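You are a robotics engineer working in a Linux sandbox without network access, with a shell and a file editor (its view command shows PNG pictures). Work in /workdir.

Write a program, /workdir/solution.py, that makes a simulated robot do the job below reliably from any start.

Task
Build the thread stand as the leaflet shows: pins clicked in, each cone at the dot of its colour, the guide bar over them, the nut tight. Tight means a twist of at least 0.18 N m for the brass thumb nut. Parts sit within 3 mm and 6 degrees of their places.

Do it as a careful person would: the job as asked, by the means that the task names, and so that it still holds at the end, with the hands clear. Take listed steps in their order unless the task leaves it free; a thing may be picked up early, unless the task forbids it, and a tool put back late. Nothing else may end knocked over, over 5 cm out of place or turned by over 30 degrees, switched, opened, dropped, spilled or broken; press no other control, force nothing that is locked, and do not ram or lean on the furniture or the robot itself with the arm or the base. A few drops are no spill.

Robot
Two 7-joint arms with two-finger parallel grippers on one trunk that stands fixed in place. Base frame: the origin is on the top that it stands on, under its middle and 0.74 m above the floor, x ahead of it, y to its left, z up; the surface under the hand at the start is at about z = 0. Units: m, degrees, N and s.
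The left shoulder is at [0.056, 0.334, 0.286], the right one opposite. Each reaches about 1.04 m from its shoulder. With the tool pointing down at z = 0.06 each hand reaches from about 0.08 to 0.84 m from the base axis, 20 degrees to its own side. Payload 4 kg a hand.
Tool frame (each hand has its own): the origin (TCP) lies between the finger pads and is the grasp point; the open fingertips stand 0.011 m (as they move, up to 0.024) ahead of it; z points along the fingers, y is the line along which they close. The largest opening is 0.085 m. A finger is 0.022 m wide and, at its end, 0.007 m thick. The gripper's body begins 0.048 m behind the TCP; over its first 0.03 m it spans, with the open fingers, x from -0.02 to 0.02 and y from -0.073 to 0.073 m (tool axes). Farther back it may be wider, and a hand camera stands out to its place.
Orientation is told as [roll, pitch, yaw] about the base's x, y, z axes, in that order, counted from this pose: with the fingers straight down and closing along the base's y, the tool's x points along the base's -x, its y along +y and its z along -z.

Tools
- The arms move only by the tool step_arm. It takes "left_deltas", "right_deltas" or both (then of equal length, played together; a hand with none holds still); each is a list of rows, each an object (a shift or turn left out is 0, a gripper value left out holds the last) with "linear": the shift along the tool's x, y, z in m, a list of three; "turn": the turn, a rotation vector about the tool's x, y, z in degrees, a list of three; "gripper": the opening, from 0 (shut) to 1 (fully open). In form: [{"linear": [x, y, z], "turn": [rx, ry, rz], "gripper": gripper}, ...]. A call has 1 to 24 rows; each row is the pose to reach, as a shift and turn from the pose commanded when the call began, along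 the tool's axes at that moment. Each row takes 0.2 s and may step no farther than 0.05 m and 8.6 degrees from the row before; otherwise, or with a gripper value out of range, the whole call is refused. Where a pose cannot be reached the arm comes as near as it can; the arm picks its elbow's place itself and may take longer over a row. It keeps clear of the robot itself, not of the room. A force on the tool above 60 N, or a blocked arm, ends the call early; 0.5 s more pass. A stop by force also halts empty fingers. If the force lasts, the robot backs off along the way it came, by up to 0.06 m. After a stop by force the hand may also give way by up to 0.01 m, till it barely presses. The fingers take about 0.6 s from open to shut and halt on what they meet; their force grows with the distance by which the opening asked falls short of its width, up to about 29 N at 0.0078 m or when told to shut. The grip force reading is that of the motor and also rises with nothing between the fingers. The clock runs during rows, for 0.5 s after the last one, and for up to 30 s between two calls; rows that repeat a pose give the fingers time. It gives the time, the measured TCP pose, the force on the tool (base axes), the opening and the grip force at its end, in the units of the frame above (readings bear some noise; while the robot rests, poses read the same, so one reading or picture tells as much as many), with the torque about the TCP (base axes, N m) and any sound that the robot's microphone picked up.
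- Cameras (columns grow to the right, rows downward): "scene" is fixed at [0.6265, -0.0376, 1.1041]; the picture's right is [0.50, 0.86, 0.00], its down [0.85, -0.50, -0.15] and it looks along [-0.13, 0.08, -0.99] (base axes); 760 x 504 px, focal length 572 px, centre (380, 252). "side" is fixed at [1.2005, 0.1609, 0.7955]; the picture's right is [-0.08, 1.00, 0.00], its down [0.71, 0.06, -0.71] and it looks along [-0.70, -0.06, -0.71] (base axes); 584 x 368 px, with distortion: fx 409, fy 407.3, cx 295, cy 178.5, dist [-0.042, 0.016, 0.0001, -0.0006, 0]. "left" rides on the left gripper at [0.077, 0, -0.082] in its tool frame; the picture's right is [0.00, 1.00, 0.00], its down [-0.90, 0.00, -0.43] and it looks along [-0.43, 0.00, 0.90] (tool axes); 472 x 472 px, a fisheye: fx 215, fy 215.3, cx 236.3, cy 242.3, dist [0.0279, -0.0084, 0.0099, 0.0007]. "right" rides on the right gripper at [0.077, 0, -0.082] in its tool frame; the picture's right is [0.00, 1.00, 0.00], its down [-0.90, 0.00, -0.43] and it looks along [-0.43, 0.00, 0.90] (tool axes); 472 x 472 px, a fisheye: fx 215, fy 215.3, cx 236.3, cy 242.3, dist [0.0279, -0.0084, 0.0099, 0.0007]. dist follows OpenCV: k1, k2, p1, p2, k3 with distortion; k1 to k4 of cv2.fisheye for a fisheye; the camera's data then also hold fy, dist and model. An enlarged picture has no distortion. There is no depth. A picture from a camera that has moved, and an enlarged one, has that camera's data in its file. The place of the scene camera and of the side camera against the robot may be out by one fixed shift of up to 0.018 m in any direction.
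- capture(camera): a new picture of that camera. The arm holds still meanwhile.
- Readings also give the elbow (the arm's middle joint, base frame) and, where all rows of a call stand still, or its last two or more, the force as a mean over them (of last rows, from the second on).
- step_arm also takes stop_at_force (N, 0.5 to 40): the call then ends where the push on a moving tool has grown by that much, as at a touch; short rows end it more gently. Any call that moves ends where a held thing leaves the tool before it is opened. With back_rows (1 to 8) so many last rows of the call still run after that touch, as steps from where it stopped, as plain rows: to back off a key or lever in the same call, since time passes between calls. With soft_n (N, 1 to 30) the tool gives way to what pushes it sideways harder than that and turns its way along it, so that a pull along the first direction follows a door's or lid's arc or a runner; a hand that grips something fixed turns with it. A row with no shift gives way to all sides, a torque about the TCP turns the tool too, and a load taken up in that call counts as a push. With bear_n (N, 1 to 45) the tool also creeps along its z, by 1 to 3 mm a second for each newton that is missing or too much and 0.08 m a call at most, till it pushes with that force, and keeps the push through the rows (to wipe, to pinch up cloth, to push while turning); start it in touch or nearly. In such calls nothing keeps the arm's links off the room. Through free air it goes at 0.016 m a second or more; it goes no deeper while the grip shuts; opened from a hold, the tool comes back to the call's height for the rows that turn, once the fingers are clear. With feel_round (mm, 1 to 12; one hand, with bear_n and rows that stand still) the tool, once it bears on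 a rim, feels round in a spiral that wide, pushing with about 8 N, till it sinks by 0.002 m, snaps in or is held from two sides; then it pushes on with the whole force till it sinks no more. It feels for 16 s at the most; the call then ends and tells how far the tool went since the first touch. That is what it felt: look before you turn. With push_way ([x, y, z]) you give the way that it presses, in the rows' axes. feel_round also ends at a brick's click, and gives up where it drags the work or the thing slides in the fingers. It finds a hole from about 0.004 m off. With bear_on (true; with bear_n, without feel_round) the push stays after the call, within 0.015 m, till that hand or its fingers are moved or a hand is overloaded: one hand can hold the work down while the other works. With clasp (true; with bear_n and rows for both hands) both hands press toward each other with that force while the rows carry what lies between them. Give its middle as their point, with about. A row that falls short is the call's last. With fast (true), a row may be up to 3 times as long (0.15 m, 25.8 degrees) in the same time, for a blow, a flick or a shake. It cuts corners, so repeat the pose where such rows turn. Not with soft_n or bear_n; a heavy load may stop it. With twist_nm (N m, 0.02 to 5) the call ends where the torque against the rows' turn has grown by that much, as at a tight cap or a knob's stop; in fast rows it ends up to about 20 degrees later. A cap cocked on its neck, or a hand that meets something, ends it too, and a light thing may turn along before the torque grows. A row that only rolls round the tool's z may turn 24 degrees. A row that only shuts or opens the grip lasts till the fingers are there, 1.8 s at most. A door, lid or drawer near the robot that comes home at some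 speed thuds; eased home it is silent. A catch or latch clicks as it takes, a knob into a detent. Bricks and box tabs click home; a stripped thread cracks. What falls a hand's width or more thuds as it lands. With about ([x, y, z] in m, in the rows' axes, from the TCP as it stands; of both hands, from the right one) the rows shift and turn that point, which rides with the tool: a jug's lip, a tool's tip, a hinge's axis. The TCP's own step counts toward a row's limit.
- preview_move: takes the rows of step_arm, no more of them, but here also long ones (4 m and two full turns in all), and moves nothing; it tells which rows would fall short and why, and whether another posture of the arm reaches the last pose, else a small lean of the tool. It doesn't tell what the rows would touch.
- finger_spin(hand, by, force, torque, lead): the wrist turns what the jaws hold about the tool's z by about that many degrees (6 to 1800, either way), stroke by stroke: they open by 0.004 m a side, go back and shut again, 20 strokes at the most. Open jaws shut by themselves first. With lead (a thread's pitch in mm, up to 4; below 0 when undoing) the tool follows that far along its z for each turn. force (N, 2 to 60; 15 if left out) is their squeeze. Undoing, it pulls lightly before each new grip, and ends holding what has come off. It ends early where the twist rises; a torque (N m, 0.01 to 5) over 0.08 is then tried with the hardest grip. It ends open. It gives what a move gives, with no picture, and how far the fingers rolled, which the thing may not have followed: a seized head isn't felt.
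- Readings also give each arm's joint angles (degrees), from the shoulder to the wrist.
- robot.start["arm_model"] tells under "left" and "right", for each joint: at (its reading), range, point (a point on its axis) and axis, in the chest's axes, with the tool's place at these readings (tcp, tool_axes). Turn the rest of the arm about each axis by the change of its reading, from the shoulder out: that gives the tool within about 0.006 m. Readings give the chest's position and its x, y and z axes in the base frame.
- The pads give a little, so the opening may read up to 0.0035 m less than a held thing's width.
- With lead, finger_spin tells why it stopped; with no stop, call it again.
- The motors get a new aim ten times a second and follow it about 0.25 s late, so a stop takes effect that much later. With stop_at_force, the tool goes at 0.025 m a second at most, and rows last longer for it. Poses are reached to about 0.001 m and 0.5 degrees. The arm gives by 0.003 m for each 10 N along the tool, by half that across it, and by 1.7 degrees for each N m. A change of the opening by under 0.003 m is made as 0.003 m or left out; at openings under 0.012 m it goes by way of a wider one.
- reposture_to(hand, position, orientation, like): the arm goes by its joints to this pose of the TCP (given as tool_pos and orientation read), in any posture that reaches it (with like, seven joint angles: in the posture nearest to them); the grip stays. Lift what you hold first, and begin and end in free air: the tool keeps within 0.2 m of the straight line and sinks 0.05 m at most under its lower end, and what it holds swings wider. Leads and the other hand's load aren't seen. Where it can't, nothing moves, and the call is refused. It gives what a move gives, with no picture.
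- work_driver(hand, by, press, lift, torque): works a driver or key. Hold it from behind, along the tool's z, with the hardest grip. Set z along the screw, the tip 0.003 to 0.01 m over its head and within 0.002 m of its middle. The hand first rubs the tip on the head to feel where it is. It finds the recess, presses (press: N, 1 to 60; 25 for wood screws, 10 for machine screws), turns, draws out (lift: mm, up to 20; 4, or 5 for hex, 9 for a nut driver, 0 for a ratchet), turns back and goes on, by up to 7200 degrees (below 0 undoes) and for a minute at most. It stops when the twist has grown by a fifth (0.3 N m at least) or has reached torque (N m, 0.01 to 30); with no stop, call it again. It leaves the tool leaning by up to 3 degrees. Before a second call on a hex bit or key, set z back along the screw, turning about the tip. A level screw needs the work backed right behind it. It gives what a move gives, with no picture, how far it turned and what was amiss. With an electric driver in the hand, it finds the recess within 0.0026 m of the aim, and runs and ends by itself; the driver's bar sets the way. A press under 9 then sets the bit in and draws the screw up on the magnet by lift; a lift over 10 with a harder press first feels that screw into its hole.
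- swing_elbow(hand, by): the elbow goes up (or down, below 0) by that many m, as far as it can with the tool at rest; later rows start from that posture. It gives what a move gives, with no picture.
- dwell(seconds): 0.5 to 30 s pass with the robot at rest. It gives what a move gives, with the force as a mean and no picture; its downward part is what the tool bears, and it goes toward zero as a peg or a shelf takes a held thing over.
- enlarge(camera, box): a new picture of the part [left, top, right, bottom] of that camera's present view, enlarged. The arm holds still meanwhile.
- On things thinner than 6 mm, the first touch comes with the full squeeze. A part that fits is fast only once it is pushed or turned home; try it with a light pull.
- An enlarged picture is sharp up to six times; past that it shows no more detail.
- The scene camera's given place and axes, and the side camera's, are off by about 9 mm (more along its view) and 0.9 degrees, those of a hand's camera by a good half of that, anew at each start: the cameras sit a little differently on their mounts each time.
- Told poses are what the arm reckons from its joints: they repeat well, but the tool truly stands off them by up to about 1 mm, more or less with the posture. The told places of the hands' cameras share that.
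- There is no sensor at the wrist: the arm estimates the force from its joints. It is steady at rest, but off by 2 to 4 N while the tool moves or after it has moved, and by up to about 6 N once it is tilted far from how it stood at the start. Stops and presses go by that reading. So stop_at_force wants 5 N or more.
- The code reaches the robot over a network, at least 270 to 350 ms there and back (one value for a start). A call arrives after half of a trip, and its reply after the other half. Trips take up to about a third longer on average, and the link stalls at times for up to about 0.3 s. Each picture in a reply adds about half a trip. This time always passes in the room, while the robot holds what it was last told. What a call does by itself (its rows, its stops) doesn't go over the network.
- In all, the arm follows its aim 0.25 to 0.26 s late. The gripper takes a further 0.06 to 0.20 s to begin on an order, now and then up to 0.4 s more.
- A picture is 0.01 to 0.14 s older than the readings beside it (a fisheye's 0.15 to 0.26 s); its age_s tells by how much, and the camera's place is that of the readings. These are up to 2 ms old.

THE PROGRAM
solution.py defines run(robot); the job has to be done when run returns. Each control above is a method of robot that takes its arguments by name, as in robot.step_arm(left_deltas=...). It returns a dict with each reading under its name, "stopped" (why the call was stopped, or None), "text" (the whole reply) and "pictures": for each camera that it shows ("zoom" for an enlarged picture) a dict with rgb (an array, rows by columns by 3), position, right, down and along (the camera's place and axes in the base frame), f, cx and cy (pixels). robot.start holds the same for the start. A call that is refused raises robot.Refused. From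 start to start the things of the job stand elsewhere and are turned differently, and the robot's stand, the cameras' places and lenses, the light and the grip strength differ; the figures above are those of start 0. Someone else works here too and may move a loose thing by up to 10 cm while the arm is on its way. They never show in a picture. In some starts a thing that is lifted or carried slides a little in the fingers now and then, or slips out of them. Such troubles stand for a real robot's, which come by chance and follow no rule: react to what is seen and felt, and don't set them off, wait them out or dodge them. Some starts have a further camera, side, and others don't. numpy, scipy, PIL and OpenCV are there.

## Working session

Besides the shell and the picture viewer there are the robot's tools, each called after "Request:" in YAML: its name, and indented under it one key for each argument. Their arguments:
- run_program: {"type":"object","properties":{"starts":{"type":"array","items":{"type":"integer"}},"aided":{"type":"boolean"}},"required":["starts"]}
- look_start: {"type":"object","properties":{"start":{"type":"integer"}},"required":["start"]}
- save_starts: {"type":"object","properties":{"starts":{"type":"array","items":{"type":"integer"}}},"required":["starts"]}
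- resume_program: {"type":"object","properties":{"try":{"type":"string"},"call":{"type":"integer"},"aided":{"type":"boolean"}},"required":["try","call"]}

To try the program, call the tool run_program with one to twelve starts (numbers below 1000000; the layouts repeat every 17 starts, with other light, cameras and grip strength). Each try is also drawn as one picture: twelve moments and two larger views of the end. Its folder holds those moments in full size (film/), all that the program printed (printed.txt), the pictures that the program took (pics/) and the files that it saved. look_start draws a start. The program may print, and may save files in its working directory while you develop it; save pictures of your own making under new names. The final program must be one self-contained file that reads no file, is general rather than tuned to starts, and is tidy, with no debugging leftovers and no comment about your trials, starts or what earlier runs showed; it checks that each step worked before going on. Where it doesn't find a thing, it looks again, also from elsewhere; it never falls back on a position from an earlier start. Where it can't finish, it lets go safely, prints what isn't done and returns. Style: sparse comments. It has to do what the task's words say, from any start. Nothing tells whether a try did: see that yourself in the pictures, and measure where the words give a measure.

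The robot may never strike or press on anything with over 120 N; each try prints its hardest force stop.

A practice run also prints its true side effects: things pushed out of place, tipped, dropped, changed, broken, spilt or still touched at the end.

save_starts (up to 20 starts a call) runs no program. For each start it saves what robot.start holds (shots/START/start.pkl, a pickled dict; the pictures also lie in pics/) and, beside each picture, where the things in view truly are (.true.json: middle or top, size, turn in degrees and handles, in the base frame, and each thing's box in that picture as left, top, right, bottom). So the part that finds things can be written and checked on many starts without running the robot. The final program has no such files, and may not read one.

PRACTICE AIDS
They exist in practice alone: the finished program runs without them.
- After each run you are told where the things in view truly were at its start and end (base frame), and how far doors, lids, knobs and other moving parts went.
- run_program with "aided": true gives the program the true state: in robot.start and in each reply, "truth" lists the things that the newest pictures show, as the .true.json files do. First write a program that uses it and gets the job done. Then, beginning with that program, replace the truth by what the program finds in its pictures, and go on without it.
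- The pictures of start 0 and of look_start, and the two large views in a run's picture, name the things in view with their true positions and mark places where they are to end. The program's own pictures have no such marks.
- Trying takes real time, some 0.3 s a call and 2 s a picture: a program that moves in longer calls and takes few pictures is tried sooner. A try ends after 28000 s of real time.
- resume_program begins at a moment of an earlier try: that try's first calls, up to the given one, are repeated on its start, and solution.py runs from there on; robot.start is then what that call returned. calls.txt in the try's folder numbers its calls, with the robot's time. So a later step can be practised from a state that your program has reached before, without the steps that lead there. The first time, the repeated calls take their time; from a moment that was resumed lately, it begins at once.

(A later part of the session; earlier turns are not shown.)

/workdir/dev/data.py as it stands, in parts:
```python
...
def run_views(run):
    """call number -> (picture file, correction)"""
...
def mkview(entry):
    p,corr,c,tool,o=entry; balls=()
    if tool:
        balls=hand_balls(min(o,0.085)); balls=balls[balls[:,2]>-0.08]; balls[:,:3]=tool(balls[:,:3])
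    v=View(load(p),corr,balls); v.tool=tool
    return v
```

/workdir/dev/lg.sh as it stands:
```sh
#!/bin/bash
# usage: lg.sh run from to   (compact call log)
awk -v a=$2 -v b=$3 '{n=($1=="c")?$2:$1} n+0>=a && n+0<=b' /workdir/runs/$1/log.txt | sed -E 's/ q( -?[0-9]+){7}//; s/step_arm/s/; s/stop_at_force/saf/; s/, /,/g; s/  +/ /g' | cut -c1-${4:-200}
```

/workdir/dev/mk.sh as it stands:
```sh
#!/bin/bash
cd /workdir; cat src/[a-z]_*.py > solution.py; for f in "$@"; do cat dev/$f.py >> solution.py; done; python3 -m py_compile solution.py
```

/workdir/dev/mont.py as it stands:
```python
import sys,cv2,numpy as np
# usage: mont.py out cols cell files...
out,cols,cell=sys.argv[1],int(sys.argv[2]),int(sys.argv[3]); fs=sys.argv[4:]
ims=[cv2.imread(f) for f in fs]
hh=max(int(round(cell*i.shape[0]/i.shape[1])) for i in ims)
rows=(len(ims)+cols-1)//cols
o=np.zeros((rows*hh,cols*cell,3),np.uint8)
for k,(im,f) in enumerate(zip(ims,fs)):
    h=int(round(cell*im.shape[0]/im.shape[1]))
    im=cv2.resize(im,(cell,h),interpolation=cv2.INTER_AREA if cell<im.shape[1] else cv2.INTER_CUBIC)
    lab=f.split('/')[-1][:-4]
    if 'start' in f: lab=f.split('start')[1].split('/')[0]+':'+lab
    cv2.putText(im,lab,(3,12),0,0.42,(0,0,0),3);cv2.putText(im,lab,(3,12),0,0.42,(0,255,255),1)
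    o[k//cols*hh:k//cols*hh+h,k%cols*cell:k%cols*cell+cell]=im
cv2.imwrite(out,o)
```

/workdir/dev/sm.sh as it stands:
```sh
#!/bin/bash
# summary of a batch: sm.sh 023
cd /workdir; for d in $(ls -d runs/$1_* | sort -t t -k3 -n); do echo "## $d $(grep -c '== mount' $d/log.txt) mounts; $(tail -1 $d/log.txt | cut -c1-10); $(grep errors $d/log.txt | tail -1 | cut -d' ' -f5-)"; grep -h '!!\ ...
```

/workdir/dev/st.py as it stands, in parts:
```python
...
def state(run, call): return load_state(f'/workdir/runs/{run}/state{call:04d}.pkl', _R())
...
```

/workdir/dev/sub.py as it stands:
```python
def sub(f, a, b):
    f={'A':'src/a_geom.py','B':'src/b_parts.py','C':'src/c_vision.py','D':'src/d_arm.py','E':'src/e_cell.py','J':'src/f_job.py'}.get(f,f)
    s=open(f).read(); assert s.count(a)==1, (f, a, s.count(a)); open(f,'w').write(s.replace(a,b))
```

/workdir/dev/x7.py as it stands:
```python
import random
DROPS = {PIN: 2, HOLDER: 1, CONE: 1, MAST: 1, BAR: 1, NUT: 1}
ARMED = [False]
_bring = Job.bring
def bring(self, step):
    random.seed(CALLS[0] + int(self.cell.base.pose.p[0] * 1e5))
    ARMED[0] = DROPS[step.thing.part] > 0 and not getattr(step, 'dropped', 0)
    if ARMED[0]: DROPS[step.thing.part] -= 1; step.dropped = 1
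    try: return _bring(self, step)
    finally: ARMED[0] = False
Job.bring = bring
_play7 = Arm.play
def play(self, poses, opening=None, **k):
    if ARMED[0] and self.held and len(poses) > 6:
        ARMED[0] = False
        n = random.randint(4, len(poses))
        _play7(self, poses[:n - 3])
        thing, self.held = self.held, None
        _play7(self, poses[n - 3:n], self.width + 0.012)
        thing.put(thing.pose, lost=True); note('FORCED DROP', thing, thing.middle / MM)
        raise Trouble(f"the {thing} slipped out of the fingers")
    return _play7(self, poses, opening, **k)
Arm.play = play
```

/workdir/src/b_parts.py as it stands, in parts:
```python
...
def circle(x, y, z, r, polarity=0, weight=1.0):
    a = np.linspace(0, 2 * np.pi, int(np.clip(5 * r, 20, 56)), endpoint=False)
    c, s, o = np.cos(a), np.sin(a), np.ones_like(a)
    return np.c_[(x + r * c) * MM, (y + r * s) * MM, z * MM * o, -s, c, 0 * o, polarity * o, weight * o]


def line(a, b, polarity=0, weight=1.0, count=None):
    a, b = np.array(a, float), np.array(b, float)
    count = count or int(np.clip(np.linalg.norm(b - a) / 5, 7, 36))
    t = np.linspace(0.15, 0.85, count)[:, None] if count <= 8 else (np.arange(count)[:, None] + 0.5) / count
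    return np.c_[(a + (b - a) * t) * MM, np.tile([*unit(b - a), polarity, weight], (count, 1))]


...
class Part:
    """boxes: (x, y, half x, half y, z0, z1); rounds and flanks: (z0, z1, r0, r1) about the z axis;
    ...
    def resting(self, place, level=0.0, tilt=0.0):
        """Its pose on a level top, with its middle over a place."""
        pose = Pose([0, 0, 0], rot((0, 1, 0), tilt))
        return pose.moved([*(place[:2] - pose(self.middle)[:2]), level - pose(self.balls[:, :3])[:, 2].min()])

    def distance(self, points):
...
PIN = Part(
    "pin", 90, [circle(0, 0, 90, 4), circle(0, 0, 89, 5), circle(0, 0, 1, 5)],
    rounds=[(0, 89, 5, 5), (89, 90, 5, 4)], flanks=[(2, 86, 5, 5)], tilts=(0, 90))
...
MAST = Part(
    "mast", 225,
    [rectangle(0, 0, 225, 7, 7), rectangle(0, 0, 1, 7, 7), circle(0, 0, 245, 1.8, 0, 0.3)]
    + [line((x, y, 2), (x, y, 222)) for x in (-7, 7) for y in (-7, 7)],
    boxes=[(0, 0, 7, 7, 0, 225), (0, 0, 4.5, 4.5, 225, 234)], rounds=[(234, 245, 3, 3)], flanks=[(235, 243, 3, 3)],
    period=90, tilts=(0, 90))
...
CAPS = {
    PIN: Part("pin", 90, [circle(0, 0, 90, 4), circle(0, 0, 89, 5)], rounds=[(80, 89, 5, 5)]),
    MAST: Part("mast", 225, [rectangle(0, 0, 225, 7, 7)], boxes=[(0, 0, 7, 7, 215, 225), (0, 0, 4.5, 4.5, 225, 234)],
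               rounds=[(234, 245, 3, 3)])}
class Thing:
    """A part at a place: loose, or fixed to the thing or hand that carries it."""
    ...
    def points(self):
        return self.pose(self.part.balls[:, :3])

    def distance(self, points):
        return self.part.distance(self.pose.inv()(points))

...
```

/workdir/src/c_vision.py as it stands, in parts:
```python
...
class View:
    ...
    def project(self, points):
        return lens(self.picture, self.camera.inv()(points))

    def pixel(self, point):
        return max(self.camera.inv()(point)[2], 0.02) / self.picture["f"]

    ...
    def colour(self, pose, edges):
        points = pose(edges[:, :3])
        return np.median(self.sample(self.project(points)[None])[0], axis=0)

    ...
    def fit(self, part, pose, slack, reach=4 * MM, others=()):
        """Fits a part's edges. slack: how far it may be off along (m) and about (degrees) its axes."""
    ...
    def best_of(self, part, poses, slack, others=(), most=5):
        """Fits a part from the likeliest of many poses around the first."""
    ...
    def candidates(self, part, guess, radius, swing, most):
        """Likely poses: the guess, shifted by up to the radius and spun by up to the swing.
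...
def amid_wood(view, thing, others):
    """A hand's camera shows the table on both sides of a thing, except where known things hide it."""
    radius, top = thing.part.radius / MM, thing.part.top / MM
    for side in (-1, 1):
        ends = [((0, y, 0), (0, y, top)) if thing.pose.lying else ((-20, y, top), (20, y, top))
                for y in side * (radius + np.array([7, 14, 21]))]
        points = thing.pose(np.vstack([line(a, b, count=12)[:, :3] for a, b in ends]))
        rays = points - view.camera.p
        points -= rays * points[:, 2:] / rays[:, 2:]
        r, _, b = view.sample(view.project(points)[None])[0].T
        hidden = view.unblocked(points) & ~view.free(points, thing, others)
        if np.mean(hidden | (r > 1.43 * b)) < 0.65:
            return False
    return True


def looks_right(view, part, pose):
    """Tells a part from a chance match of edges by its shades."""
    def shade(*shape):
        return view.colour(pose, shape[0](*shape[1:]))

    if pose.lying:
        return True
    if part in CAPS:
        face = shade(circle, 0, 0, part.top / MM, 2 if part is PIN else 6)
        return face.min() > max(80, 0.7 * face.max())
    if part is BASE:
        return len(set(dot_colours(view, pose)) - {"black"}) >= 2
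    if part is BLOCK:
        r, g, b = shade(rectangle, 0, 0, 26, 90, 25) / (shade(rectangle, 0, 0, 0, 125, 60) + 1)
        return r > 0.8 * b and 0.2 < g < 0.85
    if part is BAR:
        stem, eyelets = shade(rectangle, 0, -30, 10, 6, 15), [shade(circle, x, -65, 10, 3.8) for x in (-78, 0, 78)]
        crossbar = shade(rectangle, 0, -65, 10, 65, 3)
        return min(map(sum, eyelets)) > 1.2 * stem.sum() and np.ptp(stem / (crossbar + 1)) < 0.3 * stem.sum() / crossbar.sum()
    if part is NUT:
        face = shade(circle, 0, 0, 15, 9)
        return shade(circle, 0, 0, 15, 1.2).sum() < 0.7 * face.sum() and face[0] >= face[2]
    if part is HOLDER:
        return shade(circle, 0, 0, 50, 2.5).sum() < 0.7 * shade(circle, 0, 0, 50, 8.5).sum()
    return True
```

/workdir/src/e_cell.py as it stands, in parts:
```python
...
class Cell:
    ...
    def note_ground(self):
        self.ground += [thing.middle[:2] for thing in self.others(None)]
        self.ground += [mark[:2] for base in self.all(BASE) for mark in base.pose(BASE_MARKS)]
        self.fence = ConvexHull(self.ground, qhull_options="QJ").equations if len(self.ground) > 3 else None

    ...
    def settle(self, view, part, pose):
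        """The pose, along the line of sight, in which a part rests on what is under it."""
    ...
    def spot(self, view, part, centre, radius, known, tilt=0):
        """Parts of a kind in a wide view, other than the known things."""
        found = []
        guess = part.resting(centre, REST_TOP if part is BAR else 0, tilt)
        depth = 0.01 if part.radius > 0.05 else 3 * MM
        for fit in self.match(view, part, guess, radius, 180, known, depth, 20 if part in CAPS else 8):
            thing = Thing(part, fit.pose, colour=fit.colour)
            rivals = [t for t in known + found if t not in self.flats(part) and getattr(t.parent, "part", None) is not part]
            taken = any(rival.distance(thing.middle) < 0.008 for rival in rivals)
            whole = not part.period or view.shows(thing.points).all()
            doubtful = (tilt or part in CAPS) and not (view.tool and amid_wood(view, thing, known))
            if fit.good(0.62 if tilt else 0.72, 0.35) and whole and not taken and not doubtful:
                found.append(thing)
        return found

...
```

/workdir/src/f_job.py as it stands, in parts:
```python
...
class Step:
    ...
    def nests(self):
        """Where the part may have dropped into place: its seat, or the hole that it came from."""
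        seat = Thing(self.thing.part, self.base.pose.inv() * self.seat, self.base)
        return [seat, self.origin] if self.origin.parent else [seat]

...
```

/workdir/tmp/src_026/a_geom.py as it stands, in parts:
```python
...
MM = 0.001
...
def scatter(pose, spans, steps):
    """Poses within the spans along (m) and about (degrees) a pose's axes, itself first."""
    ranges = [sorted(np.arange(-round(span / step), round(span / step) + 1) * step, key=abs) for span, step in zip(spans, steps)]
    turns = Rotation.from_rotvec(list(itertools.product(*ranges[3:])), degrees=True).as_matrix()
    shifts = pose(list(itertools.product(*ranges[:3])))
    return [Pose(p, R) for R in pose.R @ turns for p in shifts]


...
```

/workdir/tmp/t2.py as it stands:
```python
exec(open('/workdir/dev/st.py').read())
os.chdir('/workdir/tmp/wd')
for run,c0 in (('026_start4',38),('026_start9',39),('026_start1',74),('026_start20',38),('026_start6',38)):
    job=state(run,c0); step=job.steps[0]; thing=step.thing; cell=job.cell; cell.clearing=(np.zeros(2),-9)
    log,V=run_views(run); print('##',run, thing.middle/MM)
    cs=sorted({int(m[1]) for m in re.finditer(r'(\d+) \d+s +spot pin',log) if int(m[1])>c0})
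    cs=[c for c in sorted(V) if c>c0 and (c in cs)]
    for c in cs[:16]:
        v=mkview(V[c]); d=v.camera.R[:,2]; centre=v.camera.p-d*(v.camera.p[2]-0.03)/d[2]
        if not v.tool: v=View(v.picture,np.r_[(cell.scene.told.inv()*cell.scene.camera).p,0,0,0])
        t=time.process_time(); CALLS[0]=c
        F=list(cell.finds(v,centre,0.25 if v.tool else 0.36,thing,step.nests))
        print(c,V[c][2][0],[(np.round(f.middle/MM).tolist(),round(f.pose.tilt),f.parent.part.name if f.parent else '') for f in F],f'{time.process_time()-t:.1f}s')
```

```bash
cd /workdir && cat > tmp/t3.py <<'EOF'
exec(open('/workdir/dev/st.py').read())
os.chdir('/workdir/tmp/wd'); fs=[]
for run,c0,cs in (('026_start4',38,(42,44)),('026_start9',39,(43,47)),('026_start1',74,(78,80,92)),('026_start20',38,(50,52))):
    job=state(run,c0); step=job.steps[0]; thing=step.thing; cell=job.cell
    log,V=run_views(run)
    for c in cs:
        v=mkview(V[c]); d=v.camera.R[:,2]; centre=v.camera.p-d*(v.camera.p[2]-0.03)/d[2]
        others=cell.others(thing); print('##',run,c, round(v.pixel(centre)/MM,2))
        for k,f in enumerate(v.candidates(PIN,PIN.resting(centre),0.25,180,20)):
            pose=cell.settle(v,PIN,f.pose); fit=v.fit(CAPS[PIN],pose,[5*MM,5*MM,3*MM,0,0,0],1.5*MM,others)
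            if looks_right(v,PIN,fit.pose) and fit.seen>0.3 and fit.support>0.3:
                print(k,round(float(f.support),2),np.round(fit.pose.p/MM),round(fit.support,2),round(fit.seen,2),*[np.round(v.colour(fit.pose,circle(0,0,90,r))) for r in (0.5,3.5,7)],amid_wood(v,Thing(PIN,fit.pose),others))
EOF
python3 tmp/t3.py
```

```text
## 026_start4 42 0.9
0 0.66 [ 339. -118.   26.] 0.44 1.0 [195. 189. 185.] [176. 165. 159.] [127.  97.  78.] True
1 0.63 [ 310. -151.   26.] 0.44 1.0 [174. 170. 167.] [160. 152. 146.] [124.  94.  77.] True
2 0.59 [ 280. -183.   26.] 0.58 1.0 [168. 166. 167.] [156. 149. 144.] [121.  92.  77.] True
3 0.47 [283. -45.  -0.] 0.82 1.0 [44. 37. 29.] [198. 190. 181.] [57. 54. 50.] True
4 0.47 [225. -81.  -0.] 0.73 1.0 [54. 50. 47.] [232. 231. 232.] [86. 84. 83.] True
5 0.47 [ 168. -117.   -0.] 0.82 1.0 [65. 58. 53.] [231. 229. 228.] [82. 78. 74.] True
## 026_start4 44 0.91
0 0.65 [ 330. -110.   26.] 0.6 1.0 [247. 246. 248.] [225. 220. 218.] [190. 159. 132.] False
1 0.63 [ 270. -175.   26.] 0.6 1.0 [247. 246. 248.] [213. 205. 199.] [181. 148. 120.] False
2 0.61 [ 300. -143.   26.] 0.53 1.0 [247. 246. 248.] [219. 210. 205.] [201. 172. 147.] False
3 0.57 [143. -99.   0.] 0.6 1.0 [162. 135. 109.] [237. 234. 234.] [89. 86. 84.] True
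4 0.53 [255. -28.  -0.] 0.64 1.0 [55. 45. 36.] [207. 199. 190.] [89. 77. 64.] True
5 0.53 [199. -63.   0.] 0.62 1.0 [77. 68. 62.] [233. 231. 231.] [104. 101.  98.] True
6 0.42 [ 432. -288.   -0.] 0.49 1.0 [108. 102.  94.] [131. 107.  84.] [147. 109.  79.] False
8 0.41 [ 507. -212.   -0.] 0.6 1.0 [111. 102.  91.] [137. 112.  87.] [149. 115.  83.] False
11 0.37 [ 365. -313.   -0.] 0.58 1.0 [134. 120. 109.] [120. 110. 100.] [112.  99.  89.] False
15 0.34 [ 382. -296.   -0.] 0.62 1.0 [129. 114. 102.] [116. 106.  97.] [109.  96.  85.] True
16 0.31 [ 416. -262.   -0.] 0.67 1.0 [128. 112. 100.] [117. 106.  96.] [110.  97.  84.] True
17 0.31 [ 467. -210.   -0.] 0.71 1.0 [137. 122. 109.] [121. 111.  99.] [118. 101.  91.] False
18 0.31 [ 399. -279.   -0.] 0.71 1.0 [133. 116. 103.] [115. 106.  96.] [111.  94.  84.] False
19 0.31 [ 518. -158.   -0.] 0.56 1.0 [139. 125. 111.] [123. 112. 100.] [119. 104.  91.] False
## 026_start9 43 0.9
3 0.48 [317. 178.  -0.] 0.69 1.0 [159. 156. 149.] [156. 144. 131.] [188. 150. 106.] True
4 0.46 [282. 134.   0.] 0.8 1.0 [111.  99.  88.] [218. 218. 216.] [80. 75. 69.] True
5 0.46 [241.  81.  -0.] 0.8 1.0 [75. 72. 68.] [210. 210. 203.] [59. 59. 57.] True
6 0.37 [326. 414.  -0.] 0.38 1.0 [120. 112. 102.] [148. 141. 127.] [222. 214. 197.] False
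9 0.34 [301. 411.  -0.] 0.56 1.0 [143. 146. 150.] [139. 142. 148.] [227. 220. 202.] False
10 0.34 [371. 440.   0.] 0.31 1.0 [127. 119. 108.] [143. 134. 122.] [225. 216. 196.] False
## 026_start9 47 0.9
3 0.49 [317. 179.  -0.] 0.71 1.0 [176. 172. 166.] [174. 162. 149.] [203. 159. 111.] True
4 0.46 [242.  87.  -0.] 0.8 1.0 [92. 91. 87.] [227. 228. 226.] [72. 72. 68.] True
5 0.45 [282. 141.  -0.] 0.8 1.0 [107. 102.  95.] [234. 236. 235.] [88. 84. 77.] True
10 0.33 [301. 416.  -0.] 0.56 1.0 [147. 152. 162.] [144. 150. 159.] [248. 241. 222.] False
## 026_start1 78 0.9
0 0.66 [400.  56.  20.] 0.44 1.0 [203. 197. 188.] [183. 177. 168.] [104. 104. 102.] True
4 0.54 [397. 124.  20.] 0.53 1.0 [166. 160. 153.] [156. 150. 142.] [74. 75. 75.] True
5 0.5 [309.   0.  -0.] 0.67 1.0 [50. 42. 32.] [238. 238. 232.] [65. 63. 59.] True
6 0.48 [279. -60.  -0.] 0.69 1.0 [40. 38. 32.] [237. 237. 231.] [69. 67. 61.] True
## 026_start1 80 0.9
0 0.61 [400.  58.  20.] 0.58 1.0 [195. 189. 180.] [176. 171. 162.] [108. 108. 108.] True
2 0.53 [397. 125.  20.] 0.6 1.0 [167. 162. 154.] [159. 154. 145.] [89. 90. 88.] True
5 0.48 [281. -53.  -0.] 0.76 1.0 [57. 55. 49.] [231. 231. 226.] [67. 66. 61.] True
6 0.48 [311.   6.  -0.] 0.84 1.0 [49. 46. 38.] [231. 230. 226.] [64. 62. 58.] True
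## 026_start1 92 1.09
4 0.55 [402.  57.  20.] 0.69 1.0 [149. 144. 135.] [140. 135. 127.] [92. 93. 92.] True
5 0.53 [398. 124.  20.] 0.71 1.0 [153. 148. 141.] [144. 139. 131.] [84. 85. 83.] True
6 0.52 [317.   4.  -0.] 0.84 1.0 [53. 51. 46.] [221. 222. 218.] [64. 62. 56.] True
12 0.28 [390. 365.   0.] 0.4 0.56 [121. 113. 101.] [129. 121. 106.] [202. 193. 174.] False
13 0.28 [380. 354.  -0.] 0.33 1.0 [136. 128. 116.] [134. 127. 117.] [227. 217. 196.] False
## 026_start20 50 0.9
3 0.5 [388. 154.  20.] 0.6 1.0 [185. 172. 158.] [177. 163. 150.] [92. 90. 86.] True
5 0.37 [291. 336.  -0.] 0.36 1.0 [148. 132. 112.] [158. 142. 122.] [249. 241. 218.] False
7 0.35 [334. 367.  -0.] 0.53 1.0 [146. 131. 111.] [166. 151. 130.] [253. 244. 217.] False
9 0.35 [319. 347.  -0.] 0.38 1.0 [219. 196. 169.] [212. 191. 166.] [245. 230. 204.] False
12 0.32 [245. 289.  -0.] 0.33 1.0 [157. 142. 124.] [160. 145. 126.] [245. 234. 213.] False
15 0.29 [282. 326.  -0.] 0.36 1.0 [164. 150. 130.] [165. 151. 133.] [250. 241. 217.] False
17 0.28 [313. 342.  -0.] 0.51 1.0 [254. 242. 215.] [251. 240. 215.] [227. 213. 187.] False
18 0.28 [262. 329.  -0.] 0.64 1.0 [198. 189. 177.] [166. 161. 161.] [254. 247. 225.] False
## 026_start20 52 0.9
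2 0.46 [389. 154.  20.] 0.71 1.0 [177. 165. 152.] [169. 157. 144.] [106. 103.  98.] True
6 0.35 [337. 373.  -0.] 0.47 1.0 [137. 122. 103.] [162. 147. 127.] [241. 226. 204.] False
7 0.35 [293. 342.  -0.] 0.38 1.0 [138. 123. 104.] [151. 136. 117.] [242. 229. 207.] False
9 0.33 [322. 353.  -0.] 0.36 1.0 [206. 184. 159.] [198. 180. 157.] [235. 217. 190.] False
11 0.3 [315. 349.  -0.] 0.49 1.0 [247. 231. 205.] [242. 226. 203.] [214. 201. 179.] False
12 0.29 [285. 332.  -0.] 0.38 1.0 [154. 140. 123.] [156. 142. 126.] [241. 229. 207.] False
```

```bash
cd /workdir && python3 - <<'EOF'
exec(open('dev/sub.py').read())
sub('B','''Part("pin", 90, [circle(0, 0, 90, 4), circle(0, 0, 89, 5)], rounds=[(80, 89, 5, 5)]),''','''Part("pin", 90, [circle(0, 0, 89.3, 4.8)], rounds=[(80, 89, 4.8, 4.8)]),''')
sub('C','''        face = shade(circle, 0, 0, part.top / MM, 2 if part is PIN else 6)
        return face.min() > max(80, 0.7 * face.max())''','''        face = shade(circle, 0, 0, part.top / MM, 1 if part is PIN else 6)
        return face.min() > max(100, 0.78 * face.max())''')
sub('E','''            taken = any(rival.distance(thing.middle) < 0.008 for rival in rivals)
''','''            cap = fit.pose([0, 0, part.top])
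            behind = np.linspace(cap, view.onto_table(cap), 40 if part in CAPS and not tilt else 0)
            taken = any(rival.distance(thing.middle) < 0.008 or (rival.distance(behind) < 2 * MM).any() for rival in rivals)
''')
sub('C','''        points = thing.pose(np.vstack([line(a, b, count=12)[:, :3] for a, b in ends]))
        rays = points - view.camera.p
        points -= rays * points[:, 2:] / rays[:, 2:]
''','''        points = view.onto_table(thing.pose(np.vstack([line(a, b, count=12)[:, :3] for a, b in ends])))
''')
sub('C','''    def pixel(self, point):''','''    def onto_table(self, points):
        """Where the lines of sight through these points meet the table."""
        rays = points - self.camera.p
        return points - rays * points[..., 2:] / rays[..., 2:]

    def pixel(self, point):''')
EOF
python3 tmp/t2.py
```

```text
## 026_start4 [ 301.28 -132.51  291.39]
42 l [] 2.8s
44 l [] 2.8s
56 l [] 1.9s
58 l [] 2.2s
67 l [] 3.2s
102 l [] 2.8s
## 026_start9 [338.87 248.73 170.5 ]
43 l [([317.0, 178.0, 45.0], 0, '')] 3.4s
47 l [([317.0, 179.0, 45.0], 0, '')] 2.6s
## 026_start1 [397.36 123.47 133.12]
78 l [] 2.7s
80 l [] 3.1s
92 l [([398.0, 125.0, 65.0], 0, '')] 2.0s
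94 l [] 1.9s
129 l [] 2.6s
140 l [] 2.6s
## 026_start20 [410.29 207.17 352.02]
50 l [([389.0, 155.0, 65.0], 0, '')] 2.7s
52 l [([389.0, 155.0, 65.0], 0, '')] 2.5s
64 l [([389.0, 155.0, 65.0], 0, '')] 1.9s
66 l [] 1.9s
103 l [] 2.5s
## 026_start6 [413.12 -21.37 350.33]
42 l [([427.0, -102.0, 5.0], 90, '')] 2.6s
```

```bash
cd /workdir && cat > tmp/t3.py <<'EOF'
exec(open('/workdir/dev/st.py').read())
os.chdir('/workdir/tmp/wd'); fs=[]
for run,c0,cs in (('026_start4',38,(42,44)),('026_start1',74,(78,80,92,94))):
    job=state(run,c0); step=job.steps[0]; thing=step.thing; cell=job.cell
    log,V=run_views(run)
    for c in cs:
        v=mkview(V[c]); d=v.camera.R[:,2]; centre=v.camera.p-d*(v.camera.p[2]-0.03)/d[2]
        others=cell.others(thing); print('##',run,c, round(v.pixel(centre)/MM,2))
        for nest in step.nests:
            poses = scatter(nest.pose, [2 * MM, 2 * MM, 3 * MM, 0, 0, 0], [MM] * 6)
            fit = v.best_of(CAPS[PIN], poses, [0.5 * MM] * 3 + [0.2] * 3, others, 3); print('  nest',np.round(nest.pose.p/MM),(fit.pose.p-nest.pose.p)/MM,round(fit.support,2),round(fit.seen,2))
        for k,f in enumerate(v.candidates(PIN,PIN.resting(centre),0.25,180,20)):
            pose=cell.settle(v,PIN,f.pose); fit=v.fit(CAPS[PIN],pose,[5*MM,5*MM,3*MM,0,0,0],1.5*MM,others)
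            if looks_right(v,PIN,fit.pose) and fit.seen>0.3 and fit.support>0.3 and k<8:
                print(k,round(float(f.support),2),np.round(fit.pose.p/MM),round(fit.support,2),round(fit.seen,2),*[np.round(v.colour(fit.pose,circle(0,0,90,r))) for r in (0.5,3.5,7)],amid_wood(v,Thing(PIN,fit.pose),others))
EOF
python3 tmp/t3.py
```

```text
## 026_start4 42 0.9
  nest [421. 152.   7.] [0. 0. 0.] 0.0 0.0
  nest [ 279. -185.    6.] [-1.53  0.1  -0.01] 0.71 1.0
0 0.66 [ 340. -119.   26.] 0.5 1.0 [196. 191. 186.] [172. 161. 155.] [127.  97.  79.] True
1 0.63 [ 310. -150.   26.] 0.58 1.0 [174. 170. 168.] [153. 145. 139.] [125.  95.  77.] True
2 0.59 [ 281. -184.   26.] 0.5 1.0 [169. 167. 167.] [158. 149. 144.] [122.  94.  77.] True
## 026_start4 44 0.91
  nest [421. 152.   7.] [0. 0. 0.] 0.0 0.0
  nest [ 279. -185.    6.] [-0.74  2.22  2.97] 0.67 1.0
0 0.65 [ 330. -109.   26.] 0.54 1.0 [248. 247. 248.] [228. 218. 212.] [188. 157. 129.] False
1 0.63 [ 269. -177.   26.] 0.46 1.0 [247. 246. 248.] [216. 200. 190.] [182. 147. 118.] False
2 0.61 [ 299. -144.   26.] 0.5 1.0 [248. 247. 248.] [224. 214. 207.] [203. 174. 148.] False
## 026_start1 78 0.9
  nest [407. 133.   6.] [-1.8  2.2  3. ] 0.12 1.0
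  nest [ 311. -190.    6.] [0. 0. 0.] 0.0 0.0
0 0.66 [401.  55.  20.] 0.5 1.0 [203. 198. 189.] [181. 173. 165.] [105. 106. 103.] True
4 0.54 [398. 124.  20.] 0.62 1.0 [167. 161. 154.] [161. 155. 147.] [72. 72. 71.] True
## 026_start1 80 0.9
  nest [407. 133.   6.] [ 2.05  0.8  -3.01] 1.0 1.0
  nest [ 311. -190.    6.] [0. 0. 0.] 0.0 0.0
0 0.61 [399.  58.  20.] 0.58 1.0 [193. 186. 178.] [173. 167. 159.] [108. 109. 109.] True
2 0.53 [398. 125.  20.] 0.58 1.0 [168. 163. 155.] [163. 157. 147.] [87. 87. 86.] True
## 026_start1 92 1.09
  nest [407. 133.   6.] [0.31 2.07 2.99] 0.25 1.0
  nest [ 311. -190.    6.] [0. 0. 0.] 0.0 0.0
4 0.55 [403.  56.  20.] 0.67 1.0 [149. 144. 135.] [140. 134. 127.] [92. 92. 90.] True
5 0.53 [398. 125.  20.] 0.83 1.0 [154. 149. 141.] [144. 139. 131.] [81. 81. 81.] True
## 026_start1 94 1.09
  nest [407. 133.   6.] [-2.24 -1.86 -3.  ] 0.12 1.0
  nest [ 311. -190.    6.] [0. 0. 0.] 0.0 0.0
1 0.58 [399. 124.  20.] 0.62 1.0 [255. 255. 255.] [239. 238. 237.] [168. 166. 161.] True
```

```bash
cd /workdir && python3 - <<'EOF'
exec(open('dev/sub.py').read())
sub('B','''[circle(0, 0, 89.3, 4.8)], rounds=[(80, 89, 4.8, 4.8)]),''','''[circle(0, 0, 90, 4.15)], rounds=[(80, 89, 5, 5)]),''')
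EOF
python3 tmp/t2.py
```

```text
## 026_start4 [ 301.28 -132.51  291.39]
42 l [([279.0, -185.0, 51.0], 0, 'pin block'), ([280.0, -184.0, 71.0], 0, '')] 2.3s
44 l [([279.0, -185.0, 51.0], 0, 'pin block')] 2.8s
56 l [] 1.6s
58 l [] 1.3s
67 l [] 2.4s
102 l [] 2.7s
## 026_start9 [338.87 248.73 170.5 ]
43 l [([318.0, 179.0, 45.0], 0, '')] 2.3s
47 l [([318.0, 179.0, 45.0], 0, '')] 2.7s
## 026_start1 [397.36 123.47 133.12]
78 l [([397.0, 124.0, 65.0], 0, '')] 2.5s
80 l [([397.0, 125.0, 65.0], 0, '')] 2.8s
92 l [([397.0, 124.0, 65.0], 0, '')] 1.9s
94 l [([398.0, 124.0, 65.0], 0, '')] 1.8s
129 l [] 2.6s
140 l [] 2.4s
## 026_start20 [410.29 207.17 352.02]
50 l [([388.0, 154.0, 65.0], 0, '')] 2.5s
52 l [([389.0, 154.0, 65.0], 0, '')] 2.4s
64 l [([388.0, 154.0, 65.0], 0, '')] 1.7s
66 l [([388.0, 154.0, 65.0], 0, '')] 2.4s
103 l [] 2.6s
## 026_start6 [413.12 -21.37 350.33]
42 l [([427.0, -102.0, 5.0], 90, '')] 2.6s
```

```bash
cd /workdir && python3 - <<'EOF'
exec(open('dev/sub.py').read())
sub('E','''for thing in self.others(None)]
        self.ground += [mark''','''for thing in self.others(None) if not thing.pose.lying]
        self.ground += [mark''')
EOF
sed -i 's/PIN: 2/PIN: 1/' dev/x7.py; dev/mk.sh debug x7; echo built
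```

```text
built
```

Request:
run_program:
  starts: [4,6,9,20]

```text
start 4: the program ran to its end; ended at 1193 s after 530 calls; force stops 0; side effects: stand cone red was dropped, not set down; stand pin was dropped, not set down; stand nut was dropped, not set down; picture: runs/027_start4/film.png
truly, at the start (base frame, m): thread stand base middle [0.342, 0.156, 0.024], turned 164.0 degrees; cone holder middle [0.683, 0.293, 0.025], turned 162.0 degrees; red thread cone middle [0.757, 0.418, 0.053], turned 63.0 degrees; cone holder middle [0.729, 0.215, 0.025], turned 37.0 degrees; yellow thread cone middle [0.496, 0.428, 0.053], turned -68.0 degrees; cone holder middle [0.609, 0.459, 0.025], turned 171.0 degrees; blue thread cone middle [0.578, 0.183, 0.053], turned -15.0 degrees; square mast middle [0.379, -0.077, 0.127], turned 48.0 degrees; thread guide bar middle [0.195, -0.04, 0.019], turned 32.0 degrees; spool pin middle [0.28, -0.186, 0.051], turned 48.0 degrees; spool pin middle [0.312, -0.151, 0.051], turned 48.0 degrees; spool pin middle [0.343, -0.116, 0.051], turned 48.0 degrees; brass thumb nut middle [0.556, 0.076, 0.008], turned 129.0 degrees; black thread cone middle [0.612, 0.35, 0.053], turned 45.0 degrees; pin block middle [0.33, -0.13, 0.013], turned 48.0 degrees; thread stand leaflet middle [0.423, 0.589, 0.133], turned 49.0 degrees
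truly, at the end (base frame, m): thread stand base middle [0.342, 0.156, 0.024], turned 164.0 degrees; cone holder middle [0.422, 0.152, 0.045], turned 176.0 degrees; red thread cone middle [0.422, 0.152, 0.078], turned -170.0 degrees; cone holder middle [0.347, 0.174, 0.045], turned 161.0 degrees; yellow thread cone middle [0.346, 0.173, 0.078], turned 76.0 degrees; cone holder middle [0.272, 0.195, 0.045], turned 176.0 degrees; blue thread cone middle [0.272, 0.194, 0.078], turned 109.0 degrees; square mast middle [0.33, 0.113, 0.143], turned -16.0 degrees; thread guide bar middle [0.339, 0.143, 0.248], turned 164.0 degrees; spool pin middle [0.422, 0.152, 0.051], turned -127.0 degrees; spool pin middle [0.347, 0.174, 0.051], turned -156.0 degrees; spool pin middle [0.272, 0.195, 0.051], turned 124.0 degrees; brass thumb nut middle [0.358, 0.105, 0.028], turned -37.0 degrees; thread stand leaflet middle [0.423, 0.589, 0.133], turned 49.0 degrees
Trouble with the pin: the pin slipped out of the fingers.
Trouble with the cone holder: the cone holder slipped out of the fingers.
Trouble with the red cone: the red cone slipped out of the fingers.
Trouble with the red cone: the base is nowhere to be seen.
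Trouble with the red cone: the base is nowhere to be seen.
Trouble with the mast: the mast slipped out of the fingers.
Trouble with the guide bar: the guide bar slipped out of the fingers.
Trouble with the nut: the nut slipped out of the fingers.
Trouble with the nut: the nut is out of reach.
Trouble with the nut: the nut is out of reach.
Trouble with the nut: the nut is out of reach.
Trouble with the nut: the nut is out of reach.
Trouble with the nut: the nut is out of reach.
Trouble with the nut: the nut is out of reach.
Trouble with the nut: the nut is out of reach.
Not finished: the nut could not be fitted.
Not done: nut

start 6: the program ran to its end; ended at 137 s after 51 calls; force stops 0; side effects: none; picture: runs/027_start6/film.png
truly, at the start (base frame, m): thread stand base middle [0.485, 0.149, 0.024], turned 129.0 degrees; cone holder middle [0.671, 0.247, 0.025], turned -25.0 degrees; red thread cone middle [0.777, 0.444, 0.053], turned 160.0 degrees; cone holder middle [0.618, 0.493, 0.025], turned 4.0 degrees; yellow thread cone middle [0.487, 0.403, 0.053], turned 73.0 degrees; cone holder middle [0.83, 0.332, 0.025], turned 12.0 degrees; blue thread cone middle [0.563, 0.267, 0.053], turned 61.0 degrees; square mast middle [0.356, -0.091, 0.127], turned 37.0 degrees; thread guide bar middle [0.259, 0.071, 0.019], turned 65.0 degrees; spool pin middle [0.239, -0.18, 0.051], turned 37.0 degrees; spool pin middle [0.276, -0.151, 0.051], turned 37.0 degrees; spool pin middle [0.314, -0.123, 0.051], turned 37.0 degrees; brass thumb nut middle [0.442, -0.01, 0.008], turned -6.0 degrees; thread stand leaflet middle [0.356, 0.523, 0.133], turned 47.0 degrees; pin block middle [0.299, -0.134, 0.013], turned 37.0 degrees; wooden rest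 middle [0.266, 0.068, 0.007], turned 65.0 degrees
truly, at the end (base frame, m): thread stand base middle [0.485, 0.149, 0.024], turned 129.0 degrees; cone holder middle [0.671, 0.247, 0.025], turned -25.0 degrees; red thread cone middle [0.777, 0.444, 0.053], turned 160.0 degrees; cone holder middle [0.618, 0.493, 0.025], turned 4.0 degrees; yellow thread cone middle [0.487, 0.403, 0.053], turned 73.0 degrees; cone holder middle [0.83, 0.332, 0.025], turned 12.0 degrees; blue thread cone middle [0.563, 0.267, 0.053], turned 61.0 degrees; square mast middle [0.356, -0.091, 0.127], turned 37.0 degrees; thread guide bar middle [0.259, 0.071, 0.019], turned 65.0 degrees; spool pin middle [0.223, -0.191, 0.031], turned 129.0 degrees; spool pin middle [0.276, -0.151, 0.051], turned 37.0 degrees; spool pin middle [0.314, -0.123, 0.051], turned 37.0 degrees; brass thumb nut middle [0.442, -0.01, 0.008], turned -6.0 degrees; thread stand leaflet middle [0.356, 0.523, 0.133], turned 47.0 degrees
Trouble with the pin: the pin slipped out of the fingers.
Trouble with the pin: the pin is out of reach.
Trouble with the pin: the pin is out of reach.
Trouble with the pin: the pin is out of reach.
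Trouble with the pin: the pin is out of reach.
Trouble with the pin: the pin is out of reach.
Trouble with the pin: the pin is out of reach.
Trouble with the pin: the pin is out of reach.
Not finished: the pin could not be fitted.
Not done: pin, pin, pin, cone holder, cone holder, cone holder, red cone, yellow cone, blue cone, mast, guide bar, nut

start 9: the program ran to its end; ended at 712 s after 292 calls; force stops 0; side effects: stand pin on the floor; picture: runs/027_start9/film.png
truly, at the start (base frame, m): thread stand base middle [0.398, 0.223, 0.024], turned -63.0 degrees; cone holder middle [0.545, 0.07, 0.025], turned -19.0 degrees; red thread cone middle [0.758, 0.435, 0.053], turned 50.0 degrees; cone holder middle [0.595, 0.156, 0.025], turned -8.0 degrees; yellow thread cone middle [0.585, 0.444, 0.053], turned 149.0 degrees; cone holder middle [0.781, 0.308, 0.025], turned -15.0 degrees; blue thread cone middle [0.555, 0.285, 0.053], turned -38.0 degrees; square mast middle [0.339, -0.048, 0.127], turned 37.0 degrees; thread guide bar middle [0.194, 0.079, 0.019], turned 53.0 degrees; spool pin middle [0.222, -0.136, 0.051], turned 37.0 degrees; spool pin middle [0.259, -0.108, 0.051], turned 37.0 degrees; spool pin middle [0.297, -0.08, 0.051], turned 37.0 degrees; brass thumb nut middle [0.51, -0.001, 0.008], turned -35.0 degrees; pin block middle [0.282, -0.091, 0.013], turned 37.0 degrees; wooden rest middle [0.2, 0.074, 0.007], turned 53.0 degrees; black thread cone middle [0.612, 0.35, 0.053], turned 45.0 degrees
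truly, at the end (base frame, m): thread stand base middle [0.398, 0.223, 0.024], turned -63.0 degrees; cone holder middle [0.545, 0.07, 0.025], turned -19.0 degrees; red thread cone middle [0.758, 0.435, 0.053], turned 50.0 degrees; cone holder middle [0.595, 0.156, 0.025], turned -8.0 degrees; yellow thread cone middle [0.585, 0.444, 0.053], turned 149.0 degrees; cone holder middle [0.781, 0.308, 0.025], turned -15.0 degrees; blue thread cone middle [0.555, 0.285, 0.053], turned -38.0 degrees; square mast middle [0.339, -0.048, 0.127], turned 37.0 degrees; thread guide bar middle [0.194, 0.079, 0.019], turned 53.0 degrees; spool pin middle [-1.334, 0.285, -0.735], turned 164.0 degrees; spool pin middle [0.259, -0.108, 0.051], turned 37.0 degrees; spool pin middle [0.297, -0.08, 0.051], turned 37.0 degrees; brass thumb nut middle [0.51, -0.001, 0.008], turned -35.0 degrees; thread stand leaflet middle [0.36, 0.58, 0.133], turned 39.0 degrees
Trouble with the pin: the pin slipped out of the fingers.
Trouble with the pin: the pin is nowhere to be seen.
Trouble with the pin: the pin is nowhere to be seen.
Trouble with the pin: the pin is nowhere to be seen.
Trouble with the pin: the pin is nowhere to be seen.
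Trouble with the pin: the pin is nowhere to be seen.
Trouble with the pin: the pin is nowhere to be seen.
Trouble with the pin: the pin is nowhere to be seen.
Not finished: the pin could not be fitted.
Not done: pin, pin, pin, cone holder, cone holder, cone holder, red cone, yellow cone, blue cone, mast, guide bar, nut

start 20: the program ran to its end; ended at 1597 s after 635 calls; force stops 0; side effects: none; picture: runs/027_start20/film.png
truly, at the start (base frame, m): thread stand base middle [0.402, 0.132, 0.024], turned -108.0 degrees; cone holder middle [0.558, 0.017, 0.025], turned 90.0 degrees; red thread cone middle [0.65, 0.493, 0.053], turned -15.0 degrees; cone holder middle [0.491, 0.476, 0.025], turned 52.0 degrees; yellow thread cone middle [0.419, 0.39, 0.053], turned -100.0 degrees; cone holder middle [0.759, 0.406, 0.025], turned 77.0 degrees; blue thread cone middle [0.539, 0.3, 0.053], turned 125.0 degrees; square mast middle [0.319, -0.063, 0.127], turned 61.0 degrees; thread guide bar middle [0.137, -0.038, 0.019], turned 54.0 degrees; spool pin middle [0.248, -0.192, 0.051], turned 61.0 degrees; spool pin middle [0.271, -0.151, 0.051], turned 61.0 degrees; spool pin middle [0.294, -0.11, 0.051], turned 61.0 degrees; brass thumb nut middle [0.439, -0.047, 0.008], turned -108.0 degrees; black thread cone middle [0.612, 0.35, 0.053], turned 45.0 degrees; thread stand leaflet middle [0.292, 0.5, 0.133], turned 45.0 degrees; pin block middle [0.284, -0.126, 0.013], turned 61.0 degrees
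truly, at the end (base frame, m): thread stand base middle [0.402, 0.132, 0.024], turned -108.0 degrees; cone holder middle [0.383, 0.138, 0.045], turned 2.0 degrees; red thread cone middle [0.408, 0.212, 0.078], turned 80.0 degrees; cone holder middle [0.408, 0.212, 0.045], turned -83.0 degrees; yellow thread cone middle [0.384, 0.138, 0.078], turned -148.0 degrees; cone holder middle [0.36, 0.064, 0.045], turned 170.0 degrees; blue thread cone middle [0.36, 0.064, 0.078], turned -3.0 degrees; square mast middle [0.319, -0.063, 0.127], turned 63.0 degrees; thread guide bar middle [0.137, -0.038, 0.019], turned 54.0 degrees; spool pin middle [0.408, 0.212, 0.051], turned -176.0 degrees; spool pin middle [0.384, 0.138, 0.051], turned -168.0 degrees; spool pin middle [0.36, 0.064, 0.051], turned -127.0 degrees; brass thumb nut middle [0.439, -0.047, 0.008], turned -108.0 degrees; thread stand leaflet middle [0.293, 0.5, 0.133], turned 46.0 degrees
Trouble with the pin: the pin slipped out of the fingers.
Trouble with the cone holder: the cone holder slipped out of the fingers.
Trouble with the red cone: the red cone slipped out of the fingers.
Trouble with the mast: the mast slipped out of the fingers.
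Trouble with the mast: the mast is nowhere to be seen.
Trouble with the mast: the mast is nowhere to be seen.
Trouble with the mast: the mast is nowhere to be seen.
Trouble with the mast: the mast is nowhere to be seen.
Trouble with the mast: the mast is nowhere to be seen.
Trouble with the mast: the mast is nowhere to be seen.
Trouble with the mast: the mast is nowhere to be seen.
Not finished: the mast could not be fitted.
Not done: mast, guide bar, nut
```

```bash
cd /workdir && python3 dev/leaf.py 027; dev/sm.sh 027 150 | grep -v "out of reach\|nowhere\|seek" ; grep -n "FORCED" runs/027_*/log.txt; dev/lg.sh 027_start20 0 700 150 | grep -v "^ c" | grep -A25 "FORCED DROP mast"
```

```text
4 hand [(45, 228), (45, 227), (50, 229)] fore (132, 227) elbow (260, 185)
6 hand [(128, 7), (232, 23), (238, 25)] fore (332, 23) elbow (364, 19)
9 hand [(136, 7), (156, 56), (156, 93)] fore (324, 23) elbow (350, 139)
20 hand [(45, 119), (45, 117), (50, 120)] fore (255, 130) elbow (271, 204)
## runs/027_start4 12 mounts;   c 530 re; errors [-0.17 -4.1  -0.83] 0.014
38 101s !! TROUBLE in bring the pin slipped out of the fingers
 c 130 step_arm l 3 [0.6488, 0.2688, 0.1882] [-0.1, -0.1, 121.9] F [-1.0, -0.2, -0.5] Tz 0.09 o 0.0471 0 ['heard: thud']
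130 267s !! TROUBLE in bring the cone holder slipped out of the fingers
 c 212 step_arm l 3 [0.6488, 0.32, 0.2298] [-0.3, 12.1, -153.4] F [-1.5, 1.4, -1.5] Tz 0.01 o 0.0581 0 ['heard: thud']
212 424s !! TROUBLE in bring the red cone slipped out of the fingers
355 826s -> put_down red cone
443 1013s !! TROUBLE in bring the mast slipped out of the fingers
457 1042s SLID 4.332
 c 477 step_arm l 3 [0.269, 0.1088, 0.3413] [-0.1, -12.8, -126.1] F [-0.6, 0.1, -0.9] Tz -0.04 o 0.0361 0 ['heard: thud']
477 1081s !! TROUBLE in bring the guide bar slipped out of the fingers
 c 517 step_arm l 3 [0.3434, 0.1074, 0.3312] [0.1, 0.5, -140.2] F [0.0, -0.1, -1.6] Tz 0.01 o 0.038 0 ['heard: thud']
517 1167s !! TROUBLE in bring the nut slipped out of the fingers
528 1186s !! TROUBLE in mount the nut could not be fitted
## runs/027_start6 1 mounts;   c 51 rep; 
 c 38 step_arm l 3 [0.2389, -0.1799, 0.3122] [-0.3, 0.1, 37.4] F [0.1, -0.2, -1.5] Tz 0.01 o 0.0216 0 ['heard: thud']
38 104s !! TROUBLE in bring the pin slipped out of the fingers
49 128s !! TROUBLE in mount the pin could not be fitted
## runs/027_start9 1 mounts;   c 292 re; 
 c 38 step_arm l 3 [0.3518, 0.2742, 0.1941] [0.2, 0.1, 36.8] F [-0.8, -0.2, 0.4] Tz 0.02 o 0.0215 0 ['heard: thud']
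38 100s !! TROUBLE in bring the pin slipped out of the fingers
 c 40 step_arm l 5 [0.3512, 0.2734, 0.2746] [0.3, 0.0, 36.8] F [1.2, 2.7, -0.6] Tz 0.06 o 0.0314 0 ['heard: thud, thud']
289 700s !! TROUBLE in mount the pin could not be fitted
## runs/027_start20 10 mounts;   c 635 re; 
39 108s !! TROUBLE in bring the pin slipped out of the fingers
 c 122 step_arm l 3 [0.4828, 0.4574, 0.1898] [-0.2, -12.2, 121.0] F [1.1, -1.1, 0.6] Tz -0.14 o 0.0453 0 ['heard: thud']
122 257s !! TROUBLE in bring the cone holder slipped out of the fingers
 c 207 step_arm l 3 [0.4522, 0.2974, 0.2309] [-0.1, 0.0, 139.3] F [-0.2, -0.2, 1.3] Tz -0.02 o 0.0567 0 ['heard: thud']
207 420s !! TROUBLE in bring the red cone slipped out of the fingers
 c 279 step_arm l 7 [0.3188, -0.0633, 0.3164] [0.1, 0.0, 61.2] F [2.3, -1.0, 0.6] Tz -0.26 o 0.0 27 ['stopped in row 4 (left hand): the held thing lef
279 562s !! TROUBLE in bring the mast slipped out of the fingers
632 1584s !! TROUBLE in mount the mast could not be fitted
runs/027_start20/log.txt:96:39 108s FORCED DROP pin [395.2  209.12 104.74]
runs/027_start20/log.txt:199:122 257s FORCED DROP cone holder [482.68 457.71 175.96]
runs/027_start20/log.txt:303:207 420s FORCED DROP red cone [452.38 297.35 202.34]
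runs/027_start4/log.txt:91:38 101s FORCED DROP pin [ 279.13 -184.52  259.3 ]
runs/027_start4/log.txt:203:130 267s FORCED DROP cone holder [648.96 268.59 176.38]
runs/027_start4/log.txt:306:212 424s FORCED DROP red cone [649.69 320.69 202.97]
runs/027_start4/log.txt:594:443 1013s FORCED DROP mast [343.45  27.4  194.11]
runs/027_start4/log.txt:641:477 1081s FORCED DROP guide bar [281.56 126.23 318.87]
runs/027_start4/log.txt:695:517 1167s FORCED DROP nut [343.13 107.1  312.85]
runs/027_start6/log.txt:90:38 104s FORCED DROP pin [ 239.57 -179.59  288.84]
runs/027_start9/log.txt:89:38 100s FORCED DROP pin [351.51 274.15 171.48]
```

```bash
cd /workdir && cat > tmp/t3.py <<'EOF'
exec(open('/workdir/dev/st.py').read())
os.chdir('/workdir/tmp/wd'); fs=[]
run='027_start20'; c0=279
job=state(run,c0); step=job.steps[0]; thing=step.thing; cell=job.cell
log,V=run_views(run)
for c in [c for c in sorted(V) if c>c0 and V[c][2]!='scene'][:12]:
        v=mkview(V[c]); d=v.camera.R[:,2]; centre=v.camera.p-d*(v.camera.p[2]-0.03)/d[2]
        others=cell.others(thing)
        nest=step.nests[1]
        poses = scatter(nest.pose, [2 * MM, 2 * MM, 3 * MM, 0, 0, 0], [MM] * 6)
        fit = v.best_of(CAPS[MAST], poses, [0.5 * MM] * 3 + [0.2] * 3, others, 3); 
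        if fit.seen:
            print(c,'  nest',np.round(nest.pose.p/MM),(fit.pose.p-nest.pose.p)/MM,round(fit.support,2),round(fit.seen,2),v.colour(fit.pose,circle(0,0,225,6)))
            im=v.picture['rgb'][...,::-1].copy()
            for u in v.project(fit.pose(CAPS[MAST].edges[:,:3])): cv2.circle(im,tuple(u.astype(int)),1,(0,255,0),-1)
            f=f'/workdir/tmp/wd/q{c}.png'; cv2.imwrite(f,im); fs.append(f)
os.system('python3 /workdir/dev/mont.py /workdir/tmp/m.jpg 3 472 '+' '.join(fs[:3]))
EOF
python3 tmp/t3.py
```

```text
283   nest [320. -63.   4.] [0.01 0.02 3.  ] 0.96 1.0 [196.48 184.01 170.22]
285   nest [320. -63.   4.] [ 0.87 -0.43  2.98] 1.0 0.82 [204.14 191.78 178.46]
286   nest [320. -63.   4.] [0.03 0.09 1.01] 1.0 0.82 [189.27 178.04 166.18]
288   nest [320. -63.   4.] [-0.81  0.45 -2.96] 1.0 1.0 [227.   214.08 201.1 ]
290   nest [320. -63.   4.] [0.45 0.86 3.  ] 0.89 1.0 [186.3  173.83 161.02]
318   nest [320. -63.   4.] [-0.45  1.35 -2.  ] 0.9 0.71 [170.79 157.56 145.23]
```

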